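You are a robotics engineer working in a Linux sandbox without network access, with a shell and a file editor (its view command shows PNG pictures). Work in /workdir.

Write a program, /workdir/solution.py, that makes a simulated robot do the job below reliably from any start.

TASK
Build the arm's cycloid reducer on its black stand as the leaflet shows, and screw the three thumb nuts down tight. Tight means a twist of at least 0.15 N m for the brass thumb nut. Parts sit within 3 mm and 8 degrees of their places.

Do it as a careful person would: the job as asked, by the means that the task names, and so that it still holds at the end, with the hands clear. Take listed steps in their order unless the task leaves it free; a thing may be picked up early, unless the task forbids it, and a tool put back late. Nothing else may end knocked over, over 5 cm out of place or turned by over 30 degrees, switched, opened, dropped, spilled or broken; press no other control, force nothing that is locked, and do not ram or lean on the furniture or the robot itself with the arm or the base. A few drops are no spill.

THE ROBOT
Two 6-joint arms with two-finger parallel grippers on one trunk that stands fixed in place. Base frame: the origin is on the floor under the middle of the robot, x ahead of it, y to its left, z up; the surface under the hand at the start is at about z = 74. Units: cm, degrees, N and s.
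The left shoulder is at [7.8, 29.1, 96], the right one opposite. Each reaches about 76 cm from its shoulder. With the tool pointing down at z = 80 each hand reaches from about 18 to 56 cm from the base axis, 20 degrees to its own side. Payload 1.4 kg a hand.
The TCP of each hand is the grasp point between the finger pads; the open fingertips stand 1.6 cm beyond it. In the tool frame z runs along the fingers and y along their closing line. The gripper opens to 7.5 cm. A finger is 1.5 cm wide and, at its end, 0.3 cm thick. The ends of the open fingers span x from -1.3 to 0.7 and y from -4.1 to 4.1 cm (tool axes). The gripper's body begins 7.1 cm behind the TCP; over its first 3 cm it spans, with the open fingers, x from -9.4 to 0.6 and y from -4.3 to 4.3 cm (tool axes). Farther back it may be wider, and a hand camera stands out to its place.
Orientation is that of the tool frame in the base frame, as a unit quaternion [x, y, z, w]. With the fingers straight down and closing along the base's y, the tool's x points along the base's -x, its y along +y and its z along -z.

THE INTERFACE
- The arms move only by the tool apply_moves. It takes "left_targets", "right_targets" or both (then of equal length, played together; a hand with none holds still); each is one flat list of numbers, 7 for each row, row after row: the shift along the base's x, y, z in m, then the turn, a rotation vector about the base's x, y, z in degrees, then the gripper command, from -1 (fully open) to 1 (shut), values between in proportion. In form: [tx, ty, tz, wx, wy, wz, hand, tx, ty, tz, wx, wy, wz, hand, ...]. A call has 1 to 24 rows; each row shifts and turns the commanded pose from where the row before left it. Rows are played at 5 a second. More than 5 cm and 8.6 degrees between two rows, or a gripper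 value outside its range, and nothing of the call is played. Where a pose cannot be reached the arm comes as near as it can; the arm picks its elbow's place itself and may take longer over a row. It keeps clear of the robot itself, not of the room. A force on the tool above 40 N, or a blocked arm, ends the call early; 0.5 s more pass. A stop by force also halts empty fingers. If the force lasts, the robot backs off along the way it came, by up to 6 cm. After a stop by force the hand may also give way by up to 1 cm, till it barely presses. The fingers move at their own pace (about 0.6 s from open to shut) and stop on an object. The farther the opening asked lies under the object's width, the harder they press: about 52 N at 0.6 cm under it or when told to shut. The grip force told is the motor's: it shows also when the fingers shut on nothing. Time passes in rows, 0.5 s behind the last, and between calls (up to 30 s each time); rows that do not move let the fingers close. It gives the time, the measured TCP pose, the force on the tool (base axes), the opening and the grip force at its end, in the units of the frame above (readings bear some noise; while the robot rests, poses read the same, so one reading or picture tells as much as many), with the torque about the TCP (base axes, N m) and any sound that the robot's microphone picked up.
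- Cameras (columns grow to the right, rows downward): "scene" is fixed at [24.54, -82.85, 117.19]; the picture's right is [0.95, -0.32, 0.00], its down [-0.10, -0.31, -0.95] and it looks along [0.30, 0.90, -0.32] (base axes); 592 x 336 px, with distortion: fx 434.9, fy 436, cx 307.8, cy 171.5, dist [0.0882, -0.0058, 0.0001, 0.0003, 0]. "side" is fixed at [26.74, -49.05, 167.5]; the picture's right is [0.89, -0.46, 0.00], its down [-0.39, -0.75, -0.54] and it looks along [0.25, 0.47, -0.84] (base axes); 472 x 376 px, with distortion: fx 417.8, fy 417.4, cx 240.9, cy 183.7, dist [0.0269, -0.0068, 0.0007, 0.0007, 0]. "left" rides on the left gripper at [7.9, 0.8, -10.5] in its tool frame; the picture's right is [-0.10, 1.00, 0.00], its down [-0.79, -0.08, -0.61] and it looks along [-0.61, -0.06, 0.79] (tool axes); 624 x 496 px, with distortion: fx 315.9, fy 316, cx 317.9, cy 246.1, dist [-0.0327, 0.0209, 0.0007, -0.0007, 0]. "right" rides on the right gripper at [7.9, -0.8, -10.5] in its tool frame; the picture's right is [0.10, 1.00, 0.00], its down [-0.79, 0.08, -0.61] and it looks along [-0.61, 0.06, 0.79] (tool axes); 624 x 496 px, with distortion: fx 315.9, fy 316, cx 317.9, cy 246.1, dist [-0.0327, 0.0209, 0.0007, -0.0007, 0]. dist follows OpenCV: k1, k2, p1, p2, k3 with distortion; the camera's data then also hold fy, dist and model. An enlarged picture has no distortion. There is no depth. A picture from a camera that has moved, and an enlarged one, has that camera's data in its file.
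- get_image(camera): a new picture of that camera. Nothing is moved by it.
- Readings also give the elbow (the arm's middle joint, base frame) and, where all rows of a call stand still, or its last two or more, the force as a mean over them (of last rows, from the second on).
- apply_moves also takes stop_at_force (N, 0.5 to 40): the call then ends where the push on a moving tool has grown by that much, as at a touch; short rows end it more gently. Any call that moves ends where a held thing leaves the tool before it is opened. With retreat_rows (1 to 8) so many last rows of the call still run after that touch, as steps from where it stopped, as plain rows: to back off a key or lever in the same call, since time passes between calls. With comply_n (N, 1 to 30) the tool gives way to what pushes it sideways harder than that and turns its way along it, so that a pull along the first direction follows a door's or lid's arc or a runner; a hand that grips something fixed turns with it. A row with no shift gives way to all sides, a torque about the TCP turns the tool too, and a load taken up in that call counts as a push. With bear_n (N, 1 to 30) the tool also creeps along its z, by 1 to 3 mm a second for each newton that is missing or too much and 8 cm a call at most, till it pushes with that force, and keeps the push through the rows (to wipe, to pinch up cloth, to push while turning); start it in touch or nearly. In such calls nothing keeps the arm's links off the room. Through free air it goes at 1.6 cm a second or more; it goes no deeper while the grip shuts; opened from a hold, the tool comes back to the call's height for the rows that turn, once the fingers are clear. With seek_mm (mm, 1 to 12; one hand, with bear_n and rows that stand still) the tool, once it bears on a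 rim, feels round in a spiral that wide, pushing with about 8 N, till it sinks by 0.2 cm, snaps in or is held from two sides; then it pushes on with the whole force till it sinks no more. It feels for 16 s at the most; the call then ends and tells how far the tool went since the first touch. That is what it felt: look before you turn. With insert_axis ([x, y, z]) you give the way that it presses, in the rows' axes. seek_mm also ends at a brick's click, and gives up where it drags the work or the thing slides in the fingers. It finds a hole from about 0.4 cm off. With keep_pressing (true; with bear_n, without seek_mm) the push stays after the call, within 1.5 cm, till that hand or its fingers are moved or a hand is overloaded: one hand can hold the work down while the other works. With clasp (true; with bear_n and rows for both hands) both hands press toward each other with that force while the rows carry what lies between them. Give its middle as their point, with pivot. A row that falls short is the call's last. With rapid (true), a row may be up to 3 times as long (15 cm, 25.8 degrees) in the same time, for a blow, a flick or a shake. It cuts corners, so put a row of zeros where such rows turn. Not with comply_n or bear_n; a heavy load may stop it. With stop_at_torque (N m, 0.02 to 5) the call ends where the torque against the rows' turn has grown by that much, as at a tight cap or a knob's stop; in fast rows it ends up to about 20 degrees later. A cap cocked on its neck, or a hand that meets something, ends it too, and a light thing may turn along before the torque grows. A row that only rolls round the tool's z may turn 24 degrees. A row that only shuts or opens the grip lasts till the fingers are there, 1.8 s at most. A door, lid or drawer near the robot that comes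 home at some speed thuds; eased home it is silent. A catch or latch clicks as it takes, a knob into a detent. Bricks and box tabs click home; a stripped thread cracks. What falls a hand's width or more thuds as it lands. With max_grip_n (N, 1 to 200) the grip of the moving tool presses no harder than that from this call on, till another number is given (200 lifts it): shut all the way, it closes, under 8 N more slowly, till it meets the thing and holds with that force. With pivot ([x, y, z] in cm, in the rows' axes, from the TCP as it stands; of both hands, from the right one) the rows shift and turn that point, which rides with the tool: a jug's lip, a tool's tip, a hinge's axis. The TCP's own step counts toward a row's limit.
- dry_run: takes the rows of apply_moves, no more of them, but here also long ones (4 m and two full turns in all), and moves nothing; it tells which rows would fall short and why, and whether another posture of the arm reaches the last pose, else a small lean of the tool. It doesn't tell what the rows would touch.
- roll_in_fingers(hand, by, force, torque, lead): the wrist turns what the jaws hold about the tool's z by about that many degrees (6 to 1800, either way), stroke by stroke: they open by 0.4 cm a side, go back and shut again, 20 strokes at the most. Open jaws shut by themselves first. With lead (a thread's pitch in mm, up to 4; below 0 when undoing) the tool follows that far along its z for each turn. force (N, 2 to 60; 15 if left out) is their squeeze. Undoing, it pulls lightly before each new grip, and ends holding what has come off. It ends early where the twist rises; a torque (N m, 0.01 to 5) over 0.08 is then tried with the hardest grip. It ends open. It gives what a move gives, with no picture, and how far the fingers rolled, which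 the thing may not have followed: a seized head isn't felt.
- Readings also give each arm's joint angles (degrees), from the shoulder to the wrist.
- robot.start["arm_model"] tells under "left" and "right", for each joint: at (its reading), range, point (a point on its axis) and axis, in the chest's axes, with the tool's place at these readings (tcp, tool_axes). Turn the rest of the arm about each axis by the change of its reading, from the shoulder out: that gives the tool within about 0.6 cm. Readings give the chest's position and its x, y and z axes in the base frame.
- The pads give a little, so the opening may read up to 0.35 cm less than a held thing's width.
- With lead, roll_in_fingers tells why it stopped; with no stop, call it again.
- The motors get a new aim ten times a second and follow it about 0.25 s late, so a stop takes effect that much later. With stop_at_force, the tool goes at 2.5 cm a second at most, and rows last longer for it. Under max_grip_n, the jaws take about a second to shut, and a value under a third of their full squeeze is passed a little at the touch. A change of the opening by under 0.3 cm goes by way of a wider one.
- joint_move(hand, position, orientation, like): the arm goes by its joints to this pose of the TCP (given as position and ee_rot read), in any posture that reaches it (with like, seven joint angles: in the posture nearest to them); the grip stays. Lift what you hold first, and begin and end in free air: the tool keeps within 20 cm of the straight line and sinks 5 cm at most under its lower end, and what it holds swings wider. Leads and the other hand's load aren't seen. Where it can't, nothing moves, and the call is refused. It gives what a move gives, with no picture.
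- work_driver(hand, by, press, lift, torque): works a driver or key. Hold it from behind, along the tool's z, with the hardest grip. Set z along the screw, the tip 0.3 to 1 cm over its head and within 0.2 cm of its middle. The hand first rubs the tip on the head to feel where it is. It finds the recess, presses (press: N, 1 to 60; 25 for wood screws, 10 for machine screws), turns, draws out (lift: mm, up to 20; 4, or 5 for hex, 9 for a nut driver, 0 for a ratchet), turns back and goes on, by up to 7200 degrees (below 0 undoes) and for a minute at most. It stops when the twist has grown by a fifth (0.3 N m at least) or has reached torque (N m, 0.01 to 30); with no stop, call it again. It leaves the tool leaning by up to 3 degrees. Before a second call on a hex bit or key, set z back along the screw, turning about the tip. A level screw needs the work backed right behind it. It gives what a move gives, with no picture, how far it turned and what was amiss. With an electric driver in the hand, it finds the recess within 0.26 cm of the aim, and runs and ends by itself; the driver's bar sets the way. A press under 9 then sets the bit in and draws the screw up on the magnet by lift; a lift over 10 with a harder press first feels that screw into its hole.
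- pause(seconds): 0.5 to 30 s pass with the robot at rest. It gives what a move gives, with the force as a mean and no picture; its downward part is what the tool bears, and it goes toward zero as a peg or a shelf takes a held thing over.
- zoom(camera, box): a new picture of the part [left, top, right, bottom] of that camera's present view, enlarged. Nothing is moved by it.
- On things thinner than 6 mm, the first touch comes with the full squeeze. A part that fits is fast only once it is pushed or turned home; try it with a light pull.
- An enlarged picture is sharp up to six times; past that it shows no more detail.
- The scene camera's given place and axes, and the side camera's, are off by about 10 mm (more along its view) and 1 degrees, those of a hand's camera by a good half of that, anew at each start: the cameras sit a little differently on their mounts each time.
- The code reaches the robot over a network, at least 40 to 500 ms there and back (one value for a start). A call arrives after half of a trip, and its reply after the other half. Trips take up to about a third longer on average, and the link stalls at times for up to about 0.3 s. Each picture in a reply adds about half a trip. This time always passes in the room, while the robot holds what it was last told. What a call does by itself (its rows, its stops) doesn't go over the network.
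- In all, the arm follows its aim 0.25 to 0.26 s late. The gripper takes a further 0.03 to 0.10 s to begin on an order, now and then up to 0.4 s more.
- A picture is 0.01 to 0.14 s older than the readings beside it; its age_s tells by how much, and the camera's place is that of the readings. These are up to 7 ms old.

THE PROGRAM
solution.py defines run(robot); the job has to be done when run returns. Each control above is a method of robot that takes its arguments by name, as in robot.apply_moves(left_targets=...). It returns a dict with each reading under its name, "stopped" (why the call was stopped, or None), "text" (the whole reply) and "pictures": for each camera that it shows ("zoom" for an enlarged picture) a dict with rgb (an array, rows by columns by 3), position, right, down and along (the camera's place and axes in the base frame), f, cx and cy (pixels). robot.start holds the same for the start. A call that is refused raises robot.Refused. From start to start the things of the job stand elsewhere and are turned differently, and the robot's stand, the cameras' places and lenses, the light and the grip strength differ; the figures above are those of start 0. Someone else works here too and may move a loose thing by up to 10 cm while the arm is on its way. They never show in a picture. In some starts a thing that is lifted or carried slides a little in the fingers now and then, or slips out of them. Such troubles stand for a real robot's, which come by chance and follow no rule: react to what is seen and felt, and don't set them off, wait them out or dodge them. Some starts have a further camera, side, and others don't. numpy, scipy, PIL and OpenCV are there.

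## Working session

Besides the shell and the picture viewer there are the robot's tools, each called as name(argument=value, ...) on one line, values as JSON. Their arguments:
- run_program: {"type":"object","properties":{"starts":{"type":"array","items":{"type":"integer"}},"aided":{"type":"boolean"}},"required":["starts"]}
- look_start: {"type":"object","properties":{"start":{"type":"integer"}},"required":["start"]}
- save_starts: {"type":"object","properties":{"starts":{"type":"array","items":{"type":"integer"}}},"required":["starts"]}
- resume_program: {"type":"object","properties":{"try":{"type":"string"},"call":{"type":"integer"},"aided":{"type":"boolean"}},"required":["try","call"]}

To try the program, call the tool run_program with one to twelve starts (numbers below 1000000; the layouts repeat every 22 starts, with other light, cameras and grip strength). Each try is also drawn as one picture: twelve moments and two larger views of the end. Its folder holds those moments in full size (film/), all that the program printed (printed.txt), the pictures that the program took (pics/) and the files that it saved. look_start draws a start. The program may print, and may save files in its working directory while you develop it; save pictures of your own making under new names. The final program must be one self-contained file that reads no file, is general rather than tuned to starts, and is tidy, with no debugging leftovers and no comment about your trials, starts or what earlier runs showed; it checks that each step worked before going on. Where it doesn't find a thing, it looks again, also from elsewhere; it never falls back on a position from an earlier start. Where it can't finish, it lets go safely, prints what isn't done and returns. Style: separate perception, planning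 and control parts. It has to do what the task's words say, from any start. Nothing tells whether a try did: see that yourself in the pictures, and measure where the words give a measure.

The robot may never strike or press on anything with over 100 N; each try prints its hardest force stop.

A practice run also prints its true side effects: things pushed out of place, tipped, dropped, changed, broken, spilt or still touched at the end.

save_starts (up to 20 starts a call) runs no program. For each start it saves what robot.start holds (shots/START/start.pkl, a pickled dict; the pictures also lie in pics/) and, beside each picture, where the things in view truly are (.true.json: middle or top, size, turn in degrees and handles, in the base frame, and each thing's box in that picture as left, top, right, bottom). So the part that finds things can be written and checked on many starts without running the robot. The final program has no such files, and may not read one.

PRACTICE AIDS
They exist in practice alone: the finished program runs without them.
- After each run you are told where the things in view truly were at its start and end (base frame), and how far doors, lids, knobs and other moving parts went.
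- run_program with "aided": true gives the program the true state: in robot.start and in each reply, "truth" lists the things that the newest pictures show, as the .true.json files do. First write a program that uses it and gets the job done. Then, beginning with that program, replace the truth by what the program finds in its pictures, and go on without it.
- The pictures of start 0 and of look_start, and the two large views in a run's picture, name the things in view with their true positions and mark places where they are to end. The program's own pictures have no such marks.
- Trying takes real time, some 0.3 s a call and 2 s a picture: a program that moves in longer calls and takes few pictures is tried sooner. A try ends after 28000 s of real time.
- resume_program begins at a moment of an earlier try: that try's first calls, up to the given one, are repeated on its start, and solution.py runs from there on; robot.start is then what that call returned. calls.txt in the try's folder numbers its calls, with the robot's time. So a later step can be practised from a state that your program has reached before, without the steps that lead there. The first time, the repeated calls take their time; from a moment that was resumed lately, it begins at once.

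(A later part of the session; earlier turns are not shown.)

View /workdir/v/leaflet_again.png

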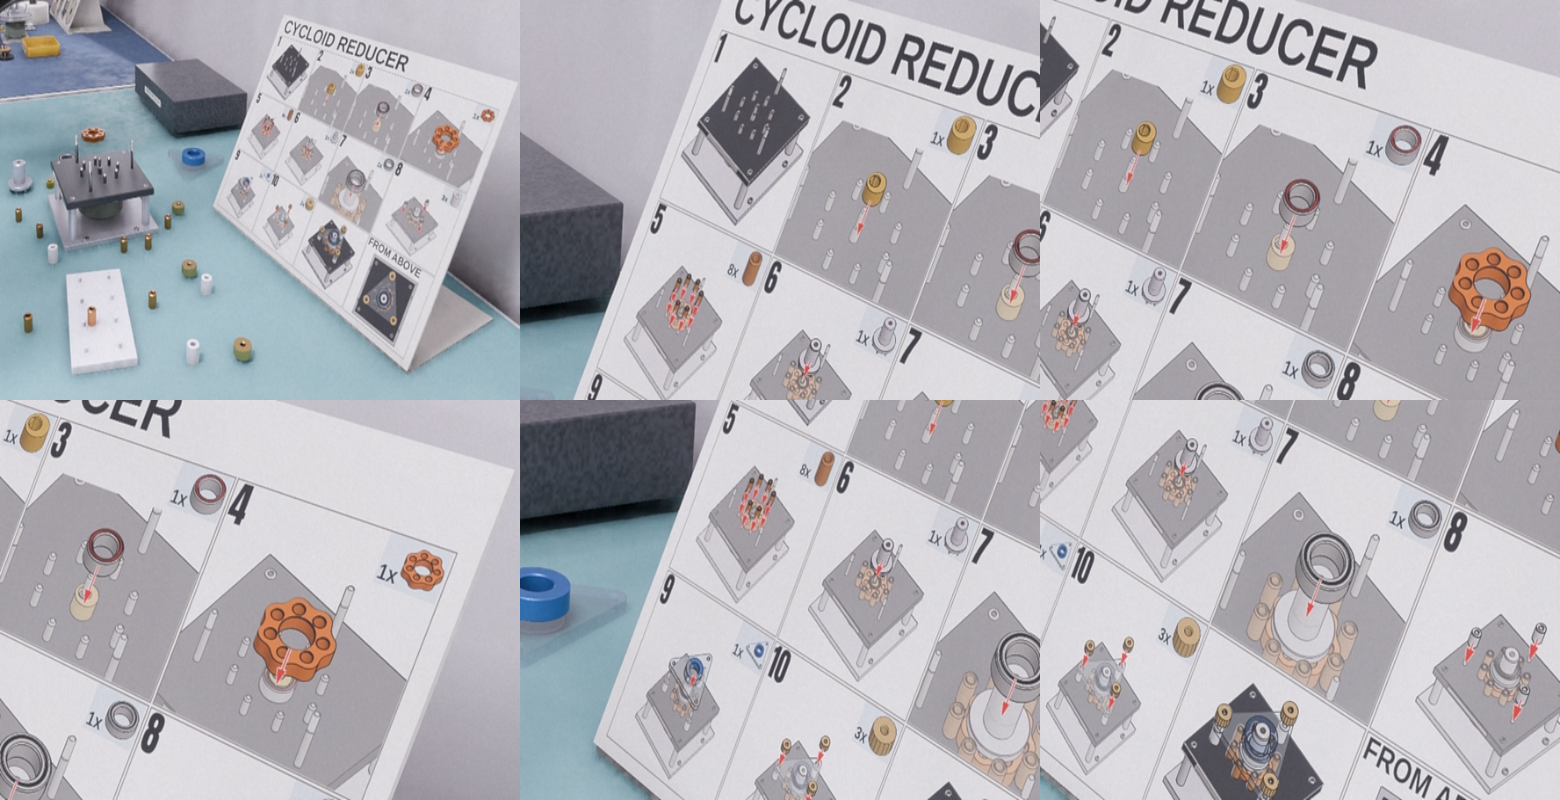

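run_program(starts=[69,70,71,74,76,77,78,79,81,82,83,84])

```text
start 69: the program ran to its end; ended at 1799 s after 914 calls; force stops 0; side effects: none; picture: runs/040_start69/film.png
truly, at the start (base frame, cm): eccentric cam middle [47.0, 32.3, 74.5], turned -167.0 degrees; small red bearing middle [42.8, 28.3, 74.5], turned -96.0 degrees; lobed disc middle [32.4, 36.7, 74.5], turned -171.0 degrees; bronze roller middle [54.5, -23.4, 74.9], turned -104.0 degrees; bronze roller middle [24.0, -5.2, 74.9], turned 6.0 degrees; bronze roller middle [64.5, -5.4, 74.9], turned -100.0 degrees; bronze roller middle [60.0, -27.1, 74.9], turned -141.0 degrees; bronze roller middle [48.6, 22.9, 74.9], turned 63.0 degrees; bronze roller middle [47.1, -30.6, 74.9], turned 4.0 degrees; bronze roller middle [31.9, 12.0, 74.9], turned 83.0 degrees; bronze roller middle [35.0, -17.1, 74.9], turned 21.0 degrees; output flange middle [61.7, 13.3, 76.1], turned 166.0 degrees; large black bearing middle [35.7, 17.3, 74.5], turned 5.0 degrees; reducer cover middle [63.7, 26.5, 75.0], turned 139.0 degrees; white spacer middle [59.0, -15.9, 74.9], turned -18.0 degrees; white spacer middle [34.4, 1.1, 74.9], turned 81.0 degrees
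truly, at the end (base frame, cm): eccentric cam middle [48.5, 5.8, 80.7], turned -88.0 degrees; small red bearing middle [48.5, 5.8, 80.7], turned -119.0 degrees; lobed disc middle [48.6, 5.7, 80.7], turned 115.0 degrees; bronze roller middle [48.5, 2.6, 81.1], turned -69.0 degrees; bronze roller middle [50.9, 8.4, 81.1], turned 60.0 degrees; bronze roller middle [48.5, 9.4, 81.1], turned -84.0 degrees; bronze roller middle [46.1, 8.4, 81.1], turned -106.0 degrees; bronze roller middle [46.1, 3.6, 81.1], turned 31.0 degrees; bronze roller middle [45.1, 6.0, 81.1], turned 52.0 degrees; bronze roller middle [50.9, 3.6, 81.1], turned 82.0 degrees; bronze roller middle [51.9, 6.0, 81.1], turned 50.0 degrees; output flange middle [48.5, 6.0, 82.6], turned 167.0 degrees; large black bearing middle [48.5, 6.0, 82.2], turned -2.0 degrees; reducer cover middle [47.7, 4.7, 83.1], turned 150.0 degrees; white spacer middle [45.4, 11.3, 81.1], turned 11.0 degrees; white spacer middle [54.7, 6.0, 81.1], turned 105.0 degrees
DONE

start 70: the program ran to its end; ended at 2080 s after 922 calls; force stops 0; side effects: none; picture: runs/040_start70/film.png
truly, at the start (base frame, cm): eccentric cam middle [36.7, 0.5, 74.5], turned -153.0 degrees; small red bearing middle [35.3, 16.4, 74.5], turned 90.0 degrees; lobed disc middle [61.6, 19.3, 74.5], turned 123.0 degrees; bronze roller middle [65.2, -15.7, 74.9], turned -141.0 degrees; bronze roller middle [50.9, 22.8, 74.9], turned 104.0 degrees; bronze roller middle [64.4, -19.9, 74.9], turned -3.0 degrees; bronze roller middle [65.4, -1.9, 74.9], turned -161.0 degrees; bronze roller middle [38.1, -29.2, 74.6], turned -179.0 degrees; bronze roller middle [50.0, 27.7, 74.9], turned 31.0 degrees; bronze roller middle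 [40.3, -13.2, 75.9], turned 118.0 degrees; bronze roller middle [66.5, -26.6, 74.9], turned -73.0 degrees; output flange middle [38.6, 26.4, 76.1], turned -91.0 degrees; large black bearing middle [56.4, 39.6, 74.5], turned 117.0 degrees; reducer cover middle [22.4, 18.4, 75.0], turned -179.0 degrees; white spacer middle [49.4, -21.3, 74.9], turned 150.0 degrees; white spacer middle [37.0, -5.3, 74.9], turned -134.0 degrees
truly, at the end (base frame, cm): eccentric cam middle [48.5, 5.8, 80.7], turned -92.0 degrees; small red bearing middle [48.5, 5.8, 80.7], turned 85.0 degrees; lobed disc middle [48.6, 5.8, 80.7], turned 168.0 degrees; bronze roller middle [50.9, 8.4, 81.1], turned -110.0 degrees; bronze roller middle [50.9, 3.6, 81.1], turned 78.0 degrees; bronze roller middle [45.1, 6.0, 81.1], turned 26.0 degrees; bronze roller middle [46.1, 8.4, 81.1], turned -107.0 degrees; bronze roller middle [48.5, 9.4, 81.1], turned -57.0 degrees; bronze roller middle [46.1, 3.6, 81.1], turned 0.0 degrees; bronze roller middle [51.9, 6.0, 81.1], turned 147.0 degrees; bronze roller middle [48.5, 2.6, 81.1], turned -37.0 degrees; output flange middle [48.5, 6.0, 82.6], turned -141.0 degrees; large black bearing middle [48.5, 6.0, 82.2], turned 73.0 degrees; reducer cover middle [47.7, 4.7, 83.1], turned 150.0 degrees; white spacer middle [45.4, 0.6, 81.1], turned 174.0 degrees; white spacer middle [54.7, 6.0, 81.1], turned -110.0 degrees
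Setback: the bronze roller is not where it was
Setback: the bronze roller is not where it was
Setback: the bronze roller is not where it was
DONE

start 71: the program ran to its end; ended at 1925 s after 892 calls; force stops 0; side effects: none; picture: runs/040_start71/film.png
truly, at the start (base frame, cm): eccentric cam middle [33.5, 17.5, 74.5], turned -125.0 degrees; small red bearing middle [30.9, 1.4, 74.5], turned -41.0 degrees; lobed disc middle [62.8, 12.4, 74.5], turned -175.0 degrees; bronze roller middle [25.1, -3.9, 74.9], turned 147.0 degrees; bronze roller middle [63.4, -24.5, 74.9], turned -84.0 degrees; bronze roller middle [31.2, -21.1, 74.9], turned -129.0 degrees; bronze roller middle [52.3, -6.1, 74.9], turned -59.0 degrees; bronze roller middle [60.4, -13.6, 74.9], turned -25.0 degrees; bronze roller middle [47.2, -22.8, 75.9], turned -55.0 degrees; bronze roller middle [45.8, -6.2, 74.9], turned -97.0 degrees; bronze roller middle [52.4, -15.0, 74.9], turned 3.0 degrees; output flange middle [29.7, 9.9, 76.1], turned 64.0 degrees; large black bearing middle [48.8, 45.0, 74.5], turned -113.0 degrees; reducer cover middle [53.1, 27.6, 75.0], turned -121.0 degrees; white spacer middle [29.1, -6.8, 74.9], turned 9.0 degrees; white spacer middle [36.7, -10.4, 74.9], turned 34.0 degrees
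truly, at the end (base frame, cm): eccentric cam middle [48.5, 5.8, 80.7], turned -91.0 degrees; small red bearing middle [48.5, 5.8, 80.7], turned -18.0 degrees; lobed disc middle [48.6, 5.8, 80.7], turned 168.0 degrees; bronze roller middle [46.1, 3.6, 81.1], turned -180.0 degrees; bronze roller middle [48.5, 9.4, 81.1], turned -50.0 degrees; bronze roller middle [51.9, 6.0, 81.1], turned -95.0 degrees; bronze roller middle [46.1, 8.4, 81.1], turned -36.0 degrees; bronze roller middle [50.9, 8.4, 81.1], turned 4.0 degrees; bronze roller middle [48.5, 2.6, 81.1], turned -27.0 degrees; bronze roller middle [50.9, 3.6, 81.1], turned -92.0 degrees; bronze roller middle [45.1, 6.0, 81.1], turned 30.0 degrees; output flange middle [48.5, 6.0, 82.6], turned 66.0 degrees; large black bearing middle [48.5, 6.0, 82.2], turned -151.0 degrees; reducer cover middle [50.0, 6.0, 83.1], turned -90.0 degrees; white spacer middle [45.4, 11.4, 81.1], turned 46.0 degrees; white spacer middle [45.4, 0.6, 81.1], turned 37.0 degrees
DONE

start 74: the program ran to its end; ended at 2329 s after 1009 calls; force stops 0; side effects: none; picture: runs/040_start74/film.png
truly, at the start (base frame, cm): eccentric cam middle [29.7, 16.8, 74.5], turned -62.0 degrees; small red bearing middle [44.4, 8.1, 74.5], turned -8.0 degrees; lobed disc middle [45.0, 15.9, 74.5], turned 50.0 degrees; bronze roller middle [48.9, -45.7, 74.9], turned 92.0 degrees; bronze roller middle [47.1, -19.7, 74.6], turned 11.0 degrees; bronze roller middle [56.5, -22.5, 74.9], turned 19.0 degrees; bronze roller middle [57.3, -40.0, 74.9], turned 147.0 degrees; bronze roller middle [39.7, -39.5, 74.9], turned 41.0 degrees; bronze roller middle [44.3, -23.5, 75.9], turned 156.0 degrees; bronze roller middle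 [27.4, -30.2, 74.9], turned -71.0 degrees; bronze roller middle [39.2, -34.9, 74.9], turned -24.0 degrees; output flange middle [74.7, -7.5, 76.1], turned 139.0 degrees; large black bearing middle [54.2, 11.6, 74.5], turned 129.0 degrees; reducer cover middle [70.9, 7.9, 75.0], turned 92.0 degrees; white spacer middle [33.9, -31.2, 74.9], turned 141.0 degrees; white spacer middle [31.5, -18.7, 74.9], turned 35.0 degrees
truly, at the end (base frame, cm): 
Setback: the fingers do not get down to the bronze roller
DONE

start 76: the program ran to its end; ended at 1655 s after 858 calls; force stops 0; side effects: none; picture: runs/040_start76/film.png
truly, at the start (base frame, cm): eccentric cam middle [67.1, 2.0, 74.5], turned 131.0 degrees; small red bearing middle [59.0, 9.8, 74.5], turned -108.0 degrees; lobed disc middle [27.8, 2.8, 74.5], turned -122.0 degrees; bronze roller middle [53.3, -20.7, 74.9], turned 16.0 degrees; bronze roller middle [61.5, -9.9, 74.9], turned 26.0 degrees; bronze roller middle [57.5, -21.3, 74.9], turned -36.0 degrees; bronze roller middle [67.6, -10.9, 74.9], turned 112.0 degrees; bronze roller middle [44.5, -32.7, 74.9], turned -103.0 degrees; bronze roller middle [36.6, 16.8, 74.9], turned 61.0 degrees; bronze roller middle [32.3, -4.8, 74.9], turned -69.0 degrees; bronze roller middle [41.5, -27.0, 74.9], turned -116.0 degrees; output flange middle [68.4, 8.3, 76.1], turned 13.0 degrees; large black bearing middle [46.7, 38.7, 74.5], turned -118.0 degrees; reducer cover middle [70.1, 22.0, 75.0], turned -102.0 degrees; white spacer middle [35.7, 11.7, 74.9], turned 108.0 degrees; white spacer middle [70.6, -23.6, 74.9], turned -24.0 degrees
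truly, at the end (base frame, cm): eccentric cam middle [48.5, 5.8, 80.7], turned -89.0 degrees; small red bearing middle [48.5, 5.9, 80.7], turned -138.0 degrees; lobed disc middle [48.5, 5.9, 80.7], turned -40.0 degrees; bronze roller middle [45.1, 6.0, 81.1], turned 49.0 degrees; bronze roller middle [46.1, 8.4, 81.1], turned 53.0 degrees; bronze roller middle [51.9, 6.0, 81.1], turned -10.0 degrees; bronze roller middle [48.5, 9.4, 81.1], turned 156.0 degrees; bronze roller middle [50.9, 8.5, 81.1], turned -59.0 degrees; bronze roller middle [46.1, 3.6, 81.1], turned 50.0 degrees; bronze roller middle [50.9, 3.6, 81.1], turned -43.0 degrees; output flange middle [48.5, 6.0, 82.6], turned 11.0 degrees; large black bearing middle [48.5, 6.0, 82.2], turned -151.0 degrees; reducer cover middle [50.0, 6.0, 83.1], turned -90.0 degrees; white spacer middle [54.7, 6.0, 81.1], turned 110.0 degrees; white spacer middle [45.4, 0.7, 81.1], turned 36.0 degrees; white spacer middle [45.4, 11.4, 81.1], turned -126.0 degrees
DONE

start 77: the program ran to its end; ended at 2052 s after 1047 calls; force stops 0; side effects: none; picture: runs/040_start77/film.png
truly, at the start (base frame, cm): eccentric cam middle [39.7, 9.2, 74.5], turned 144.0 degrees; small red bearing middle [49.1, 17.4, 74.5], turned 69.0 degrees; lobed disc middle [35.6, 16.1, 74.5], turned -70.0 degrees; bronze roller middle [43.3, -10.7, 74.9], turned 162.0 degrees; bronze roller middle [51.7, -29.0, 75.9], turned -175.0 degrees; bronze roller middle [45.5, -38.9, 74.9], turned -104.0 degrees; bronze roller middle [61.0, -19.3, 74.9], turned -128.0 degrees; bronze roller middle [38.0, -13.5, 74.9], turned -122.0 degrees; bronze roller middle [68.1, -7.9, 74.9], turned 140.0 degrees; bronze roller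 middle [54.9, -24.2, 74.9], turned -63.0 degrees; bronze roller middle [63.8, -9.8, 74.9], turned 73.0 degrees; output flange middle [47.7, 38.7, 76.1], turned -28.0 degrees; large black bearing middle [57.0, 26.2, 74.5], turned -153.0 degrees; reducer cover middle [69.5, 28.8, 75.0], turned -64.0 degrees; white spacer middle [68.0, -4.7, 74.9], turned -85.0 degrees; white spacer middle [38.0, 2.2, 74.9], turned 150.0 degrees
truly, at the end (base frame, cm): eccentric cam middle [53.5, 0.8, 80.7], turned -88.0 degrees; small red bearing middle [53.6, 0.8, 80.7], turned 52.0 degrees; lobed disc middle [53.5, 0.9, 80.7], turned -90.0 degrees; bronze roller middle [56.9, 1.0, 81.1], turned 178.0 degrees; bronze roller middle [53.5, -2.4, 81.1], turned -138.0 degrees; bronze roller middle [51.1, -1.4, 81.1], turned -52.0 degrees; bronze roller middle [55.9, -1.4, 81.1], turned -113.0 degrees; bronze roller middle [50.1, 1.0, 81.1], turned -99.0 degrees; bronze roller middle [53.5, 4.4, 81.1], turned 175.0 degrees; bronze roller middle [55.9, 3.5, 81.1], turned -33.0 degrees; bronze roller middle [51.1, 3.4, 81.1], turned 92.0 degrees; output flange middle [53.5, 1.0, 82.6], turned -89.0 degrees; large black bearing middle [53.5, 1.0, 82.2], turned -171.0 degrees; reducer cover middle [55.1, 1.0, 83.1], turned -90.0 degrees; white spacer middle [50.4, -4.4, 81.1], turned -111.0 degrees; white spacer middle [50.4, 6.4, 81.1], turned 161.0 degrees
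DONE

start 78: the program ran to its end; ended at 1622 s after 923 calls; force stops 0; side effects: none; picture: runs/040_start78/film.png
truly, at the start (base frame, cm): eccentric cam middle [32.6, 5.1, 74.5], turned -103.0 degrees; small red bearing middle [32.3, 26.8, 74.5], turned -142.0 degrees; lobed disc middle [25.7, 26.0, 74.5], turned -173.0 degrees; bronze roller middle [53.1, -8.2, 74.9], turned -67.0 degrees; bronze roller middle [59.7, 4.9, 74.9], turned -180.0 degrees; bronze roller middle [27.4, -29.8, 74.9], turned 25.0 degrees; bronze roller middle [37.3, 14.7, 74.9], turned 63.0 degrees; bronze roller middle [43.8, 22.2, 74.9], turned 138.0 degrees; bronze roller middle [60.0, -7.8, 74.9], turned 129.0 degrees; bronze roller middle [33.2, -24.8, 74.9], turned 25.0 degrees; bronze roller middle [54.2, -17.1, 74.9], turned -104.0 degrees; output flange middle [76.6, 15.0, 76.1], turned -26.0 degrees; large black bearing middle [55.7, 23.6, 74.5], turned -165.0 degrees; reducer cover middle [46.2, 47.7, 75.0], turned 16.0 degrees; white spacer middle [34.0, 1.0, 74.9], turned 101.0 degrees; white spacer middle [66.3, -2.2, 74.9], turned -152.0 degrees
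truly, at the end (base frame, cm): eccentric cam middle [48.5, 5.8, 80.7], turned -93.0 degrees; small red bearing middle [48.5, 5.9, 80.7], turned -141.0 degrees; lobed disc middle [48.4, 6.0, 80.7], turned -37.0 degrees; bronze roller middle [48.5, 2.6, 81.1], turned -52.0 degrees; bronze roller middle [50.9, 3.6, 81.1], turned 159.0 degrees; bronze roller middle [48.5, 9.5, 81.1], turned 126.0 degrees; bronze roller middle [46.1, 3.6, 81.1], turned 53.0 degrees; bronze roller middle [51.9, 6.0, 81.1], turned 117.0 degrees; bronze roller middle [50.9, 8.4, 81.1], turned 142.0 degrees; bronze roller middle [46.1, 8.4, 81.1], turned 39.0 degrees; bronze roller middle [45.1, 6.0, 81.1], turned -78.0 degrees; output flange middle [48.5, 6.0, 82.6], turned -33.0 degrees; large black bearing middle [48.5, 6.0, 82.2], turned 179.0 degrees; reducer cover middle [50.1, 6.0, 83.1], turned -90.0 degrees; white spacer middle [54.7, 6.1, 81.1], turned 128.0 degrees; white spacer middle [45.4, 0.7, 81.1], turned -137.0 degrees
DONE

start 79: the program ran to its end; ended at 1779 s after 906 calls; force stops 0; side effects: none; picture: runs/040_start79/film.png
truly, at the start (base frame, cm): eccentric cam middle [35.3, -3.2, 74.5], turned -47.0 degrees; small red bearing middle [55.0, -4.4, 74.5], turned -72.0 degrees; lobed disc middle [48.9, 21.6, 74.5], turned -76.0 degrees; bronze roller middle [44.6, 22.9, 74.6], turned -106.0 degrees; bronze roller middle [36.9, 11.0, 74.9], turned 7.0 degrees; bronze roller middle [36.5, 1.0, 74.9], turned -121.0 degrees; bronze roller middle [46.3, -11.7, 75.9], turned -18.0 degrees; bronze roller middle [33.1, 14.2, 74.9], turned 144.0 degrees; bronze roller middle [56.5, -8.6, 74.9], turned -167.0 degrees; bronze roller middle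 [58.9, 11.7, 74.9], turned -43.0 degrees; bronze roller middle [62.0, 4.6, 74.9], turned 41.0 degrees; output flange middle [26.5, 11.7, 76.1], turned 141.0 degrees; large black bearing middle [30.1, 20.0, 74.5], turned -133.0 degrees; reducer cover middle [67.1, 21.6, 75.0], turned -5.0 degrees; white spacer middle [41.9, -5.5, 74.9], turned 25.0 degrees; white spacer middle [66.6, -9.0, 74.9], turned -119.0 degrees
truly, at the end (base frame, cm): eccentric cam middle [48.5, 5.8, 80.7], turned -90.0 degrees; small red bearing middle [48.5, 5.8, 80.7], turned -115.0 degrees; lobed disc middle [48.5, 6.0, 80.7], turned -89.0 degrees; bronze roller middle [48.5, 9.4, 81.1], turned -74.0 degrees; bronze roller middle [50.9, 3.6, 81.1], turned 7.0 degrees; bronze roller middle [51.9, 6.0, 81.1], turned -109.0 degrees; bronze roller middle [48.5, 2.6, 81.1], turned -1.0 degrees; bronze roller middle [45.1, 6.0, 81.1], turned 145.0 degrees; bronze roller middle [50.9, 8.4, 81.1], turned -149.0 degrees; bronze roller middle [46.1, 3.6, 81.1], turned 18.0 degrees; bronze roller middle [46.1, 8.4, 81.1], turned 49.0 degrees; output flange middle [48.5, 6.0, 82.6], turned 117.0 degrees; large black bearing middle [48.5, 6.0, 82.2], turned -126.0 degrees; reducer cover middle [47.7, 7.3, 83.1], turned 30.0 degrees; white spacer middle [45.4, 11.4, 81.1], turned 68.0 degrees; white spacer middle [45.4, 0.6, 81.1], turned -83.0 degrees
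DONE

start 81: the program ran to its end; ended at 1755 s after 890 calls; force stops 0; side effects: none; picture: runs/040_start81/film.png
truly, at the start (base frame, cm): eccentric cam middle [35.8, 3.0, 74.5], turned 61.0 degrees; small red bearing middle [62.1, 9.4, 74.5], turned -19.0 degrees; lobed disc middle [45.1, 42.0, 74.5], turned 42.0 degrees; bronze roller middle [65.8, -3.1, 74.9], turned -47.0 degrees; bronze roller middle [54.6, -25.2, 74.9], turned 174.0 degrees; bronze roller middle [61.8, 1.2, 74.9], turned 77.0 degrees; bronze roller middle [65.7, -15.7, 74.9], turned 108.0 degrees; bronze roller middle [43.6, 16.3, 74.6], turned -179.0 degrees; bronze roller middle [37.4, -1.9, 74.9], turned 70.0 degrees; bronze roller middle [54.7, -19.8, 74.9], turned 102.0 degrees; bronze roller middle [56.7, -33.2, 74.9], turned 40.0 degrees; output flange middle [43.9, 26.5, 76.1], turned 114.0 degrees; large black bearing middle [29.6, 12.4, 74.5], turned -143.0 degrees; reducer cover middle [67.1, 31.9, 75.0], turned 39.0 degrees; white spacer middle [60.5, -22.5, 74.9], turned -8.0 degrees; white spacer middle [59.1, -10.7, 74.9], turned -92.0 degrees
truly, at the end (base frame, cm): eccentric cam middle [48.5, 5.8, 80.7], turned -93.0 degrees; small red bearing middle [48.4, 5.8, 80.7], turned -24.0 degrees; lobed disc middle [48.4, 5.7, 80.7], turned 65.0 degrees; bronze roller middle [50.9, 8.4, 81.1], turned -4.0 degrees; bronze roller middle [50.9, 3.6, 81.1], turned -154.0 degrees; bronze roller middle [48.5, 9.4, 81.1], turned 79.0 degrees; bronze roller middle [48.5, 2.6, 81.1], turned 132.0 degrees; bronze roller middle [46.1, 8.4, 81.1], turned -53.0 degrees; bronze roller middle [46.1, 3.6, 81.1], turned 94.0 degrees; bronze roller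 middle [45.1, 6.0, 81.1], turned 127.0 degrees; bronze roller middle [51.9, 6.0, 81.1], turned 77.0 degrees; output flange middle [48.5, 6.0, 82.6], turned 115.0 degrees; large black bearing middle [48.5, 6.0, 82.2], turned -118.0 degrees; reducer cover middle [47.8, 7.3, 83.1], turned 30.0 degrees; white spacer middle [45.4, 0.6, 81.1], turned 31.0 degrees; white spacer middle [45.4, 11.4, 81.1], turned -61.0 degrees
DONE

start 82: the program ran to its end; ended at 1804 s after 938 calls; force stops 0; side effects: none; picture: runs/040_start82/film.png
truly, at the start (base frame, cm): eccentric cam middle [61.1, -8.3, 74.5], turned 11.0 degrees; small red bearing middle [25.3, 34.4, 74.5], turned 106.0 degrees; lobed disc middle [55.9, 21.5, 74.5], turned -106.0 degrees; bronze roller middle [33.9, -23.6, 74.9], turned 114.0 degrees; bronze roller middle [61.2, -26.4, 74.9], turned 118.0 degrees; bronze roller middle [51.1, -9.2, 74.9], turned -26.0 degrees; bronze roller middle [46.9, -4.7, 74.6], turned -180.0 degrees; bronze roller middle [20.4, -17.1, 74.9], turned -169.0 degrees; bronze roller middle [49.3, -12.9, 74.9], turned 46.0 degrees; bronze roller middle [52.6, -14.3, 74.9], turned -18.0 degrees; bronze roller middle [62.1, -12.2, 74.9], turned 161.0 degrees; output flange middle [53.2, 38.4, 76.1], turned -32.0 degrees; large black bearing middle [46.1, 24.6, 74.5], turned -105.0 degrees; reducer cover middle [27.5, 16.6, 75.0], turned -132.0 degrees; white spacer middle [64.4, -17.0, 74.9], turned -33.0 degrees; white spacer middle [62.5, 10.8, 74.9], turned -124.0 degrees
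truly, at the end (base frame, cm): eccentric cam middle [48.5, 5.8, 80.7], turned -93.0 degrees; small red bearing middle [48.5, 5.8, 80.7], turned 4.0 degrees; lobed disc middle [48.5, 5.9, 80.7], turned -90.0 degrees; bronze roller middle [46.1, 3.6, 81.1], turned 139.0 degrees; bronze roller middle [51.9, 6.0, 81.1], turned 146.0 degrees; bronze roller middle [45.1, 6.0, 81.1], turned -8.0 degrees; bronze roller middle [48.5, 9.4, 81.1], turned 59.0 degrees; bronze roller middle [46.1, 8.4, 81.1], turned -103.0 degrees; bronze roller middle [50.9, 3.6, 81.1], turned 58.0 degrees; bronze roller middle [48.5, 2.6, 81.1], turned -6.0 degrees; bronze roller middle [50.9, 8.4, 81.1], turned -175.0 degrees; output flange middle [48.5, 6.0, 82.6], turned -90.0 degrees; large black bearing middle [48.5, 6.0, 82.2], turned -124.0 degrees; reducer cover middle [50.1, 6.1, 83.1], turned -90.0 degrees; white spacer middle [45.4, 11.4, 81.1], turned -3.0 degrees; white spacer middle [45.4, 0.6, 81.1], turned -130.0 degrees
Setback: the bronze roller does not sit well in the fingers
DONE

start 83: the program ran to its end; ended at 1967 s after 914 calls; force stops 0; side effects: none; picture: runs/040_start83/film.png
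truly, at the start (base frame, cm): eccentric cam middle [36.9, 28.4, 74.5], turned 134.0 degrees; small red bearing middle [66.1, 8.3, 74.5], turned 109.0 degrees; lobed disc middle [55.4, 25.0, 74.5], turned -85.0 degrees; bronze roller middle [56.7, -18.7, 74.9], turned -101.0 degrees; bronze roller middle [60.8, -18.2, 74.9], turned 27.0 degrees; bronze roller middle [61.4, 10.0, 74.9], turned 79.0 degrees; bronze roller middle [42.4, -4.8, 74.9], turned -175.0 degrees; bronze roller middle [66.1, -7.7, 74.9], turned 95.0 degrees; bronze roller middle [30.8, -20.3, 74.9], turned 114.0 degrees; bronze roller middle [37.5, -4.2, 74.9], turned 123.0 degrees; bronze roller middle [42.2, -9.1, 75.9], turned -142.0 degrees; output flange middle [31.1, 32.4, 76.1], turned -93.0 degrees; large black bearing middle [50.5, 41.4, 74.5], turned 85.0 degrees; reducer cover middle [31.5, 9.1, 75.0], turned -44.0 degrees; white spacer middle [66.4, -2.8, 74.9], turned -86.0 degrees; white spacer middle [53.7, -23.1, 74.9], turned -93.0 degrees
truly, at the end (base frame, cm): eccentric cam middle [48.5, 5.8, 80.7], turned -88.0 degrees; small red bearing middle [48.5, 5.8, 80.7], turned 107.0 degrees; lobed disc middle [48.6, 6.0, 80.7], turned -97.0 degrees; bronze roller middle [45.1, 6.0, 81.1], turned -65.0 degrees; bronze roller middle [48.5, 2.6, 81.1], turned 52.0 degrees; bronze roller middle [46.1, 8.4, 81.1], turned 96.0 degrees; bronze roller middle [50.9, 8.4, 81.1], turned 160.0 degrees; bronze roller middle [48.5, 9.4, 81.1], turned 122.0 degrees; bronze roller middle [51.9, 6.0, 81.1], turned 148.0 degrees; bronze roller middle [46.1, 3.6, 81.1], turned 135.0 degrees; bronze roller middle [50.9, 3.6, 81.1], turned -131.0 degrees; output flange middle [48.5, 6.0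, 82.6], turned -150.0 degrees; large black bearing middle [48.5, 6.0, 82.2], turned 41.0 degrees; reducer cover middle [47.7, 7.4, 83.1], turned 30.0 degrees; white spacer middle [45.4, 0.6, 81.1], turned -68.0 degrees; white spacer middle [45.4, 11.4, 81.1], turned -55.0 degrees
DONE

start 84: the program ran to its end; ended at 1939 s after 979 calls; force stops 0; side effects: none; picture: runs/040_start84/film.png
truly, at the start (base frame, cm): eccentric cam middle [44.8, 27.4, 74.5], turned 162.0 degrees; small red bearing middle [28.4, 7.1, 74.5], turned 130.0 degrees; lobed disc middle [70.2, -11.0, 74.5], turned 135.0 degrees; bronze roller middle [39.6, -29.0, 74.9], turned 71.0 degrees; bronze roller middle [68.4, -21.1, 74.9], turned 126.0 degrees; bronze roller middle [37.3, -33.5, 74.9], turned -88.0 degrees; bronze roller middle [55.9, -32.3, 74.9], turned -100.0 degrees; bronze roller middle [59.8, -15.7, 74.9], turned 54.0 degrees; bronze roller middle [45.3, -28.1, 75.9], turned -34.0 degrees; bronze roller middle [62.5, -36.8, 74.9], turned -69.0 degrees; bronze roller middle [59.2, -35.4, 74.9], turned 22.0 degrees; output flange middle [32.7, 29.1, 76.1], turned -115.0 degrees; large black bearing middle [50.5, 19.2, 74.5], turned -80.0 degrees; reducer cover middle [66.4, 16.2, 75.0], turned 120.0 degrees; white spacer middle [38.7, -3.1, 74.9], turned -91.0 degrees; white spacer middle [56.2, -18.1, 74.9], turned 73.0 degrees
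truly, at the end (base frame, cm): eccentric cam middle [53.5, -4.2, 80.7], turned -91.0 degrees; small red bearing middle [53.5, -4.2, 80.7], turned 103.0 degrees; lobed disc middle [53.6, -4.1, 80.7], turned -142.0 degrees; bronze roller middle [53.5, -7.4, 81.1], turned 91.0 degrees; bronze roller middle [53.5, -0.6, 81.1], turned 146.0 degrees; bronze roller middle [51.1, -1.6, 81.1], turned -49.0 degrees; bronze roller middle [51.1, -6.4, 81.1], turned -67.0 degrees; bronze roller middle [55.9, -6.4, 81.1], turned 61.0 degrees; bronze roller middle [56.9, -4.0, 81.1], turned -13.0 degrees; bronze roller middle [55.9, -1.6, 81.1], turned -36.0 degrees; bronze roller middle [50.1, -4.0, 81.1], turned 55.0 degrees; output flange middle [53.5, -4.0, 82.6], turned -142.0 degrees; large black bearing middle [53.5, -4.0, 82.2], turned -101.0 degrees; reducer cover middle [52.7, -2.7, 83.1], turned 30.0 degrees; white spacer middle [59.7, -4.0, 81.1], turned -108.0 degrees; white spacer middle [50.4, 1.4, 81.1], turned 93.0 degrees
Setback: stopped in row 12 (right hand): the held thing left the tool; the commanded pose is now the measured one
Setback: the bronze roller is not where it was
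DONE
```

```bash
cd /workdir; ls; ls runs | tail -20; wc -l src/*.py
```

```text
__pycache__
a.txt
b.txt
build.sh
c.txt
chk.py
devlib.py
devrun.py
drops.py
e1.py
e10.py
e11.py
e2.py
e3.py
e4.py
e5.py
e6.py
e7.py
e8.py
e9.py
ed.py
fake.py
greys.pkl
hooks.py
l1.txt
l2.txt
lay.py
lib.py
mp.py
nv.sh
o1.txt
o2.txt
parts_data.py
pics
runs
rv.py
shots
sol_drops.py
sol_fetch.py
sol_hard.py
sol_whole.py
solution.py
src
src_017
src_020
src_029
src_031
src_035
src_040
stand_fits.pkl
start0
t1.py
t10.py
t11.py
t12.py
t13.py
t14.py
t15.py
t16.py
t17.py
t18.py
t19.py
t2.py
t20.py
t21.py
t22.py
t23.py
t24.py
t25.py
t26.py
t27.py
t28.py
t29.py
t3.py
t30.py
t31.py
t32.py
t33.py
t34.py
t35.py
t36.py
t37.py
t38.py
t39.py
t4.py
t40.py
t41.py
t42.py
t43.py
t44.py
t45.py
t46.py
t47.py
t48.py
t49.py
t5.py
t50.py
t51.py
t52.py
t53.py
t54.py
t55.py
t56.py
t57.py
t58.py
t59.py
t6.py
t60.py
t61.py
t62.py
t63.py
t64.py
t65.py
t66.py
t67.py
t68.py
t69.py
t7.py
t70.py
t71.py
t72.py
t73.py
t8.py
t80.py
t81.py
t9.py
tones.pkl
tune.py
util.py
v
035_start67
035_start68
035_start75
035_start85
036_start68
037_start68
038_start68
039_start68
040_start69
040_start70
040_start71
040_start74
040_start76
040_start77
040_start78
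040_start79
040_start81
040_start82
040_start83
040_start84
    21 src/00_head.py
   165 src/10_geom.py
    97 src/20_body.py
   174 src/25_things.py
   196 src/30_vision.py
    71 src/34_calibration.py
   408 src/36_detect.py
   523 src/40_plan.py
   235 src/50_arm.py
   289 src/55_scout.py
   435 src/60_job.py
  2614 total
```

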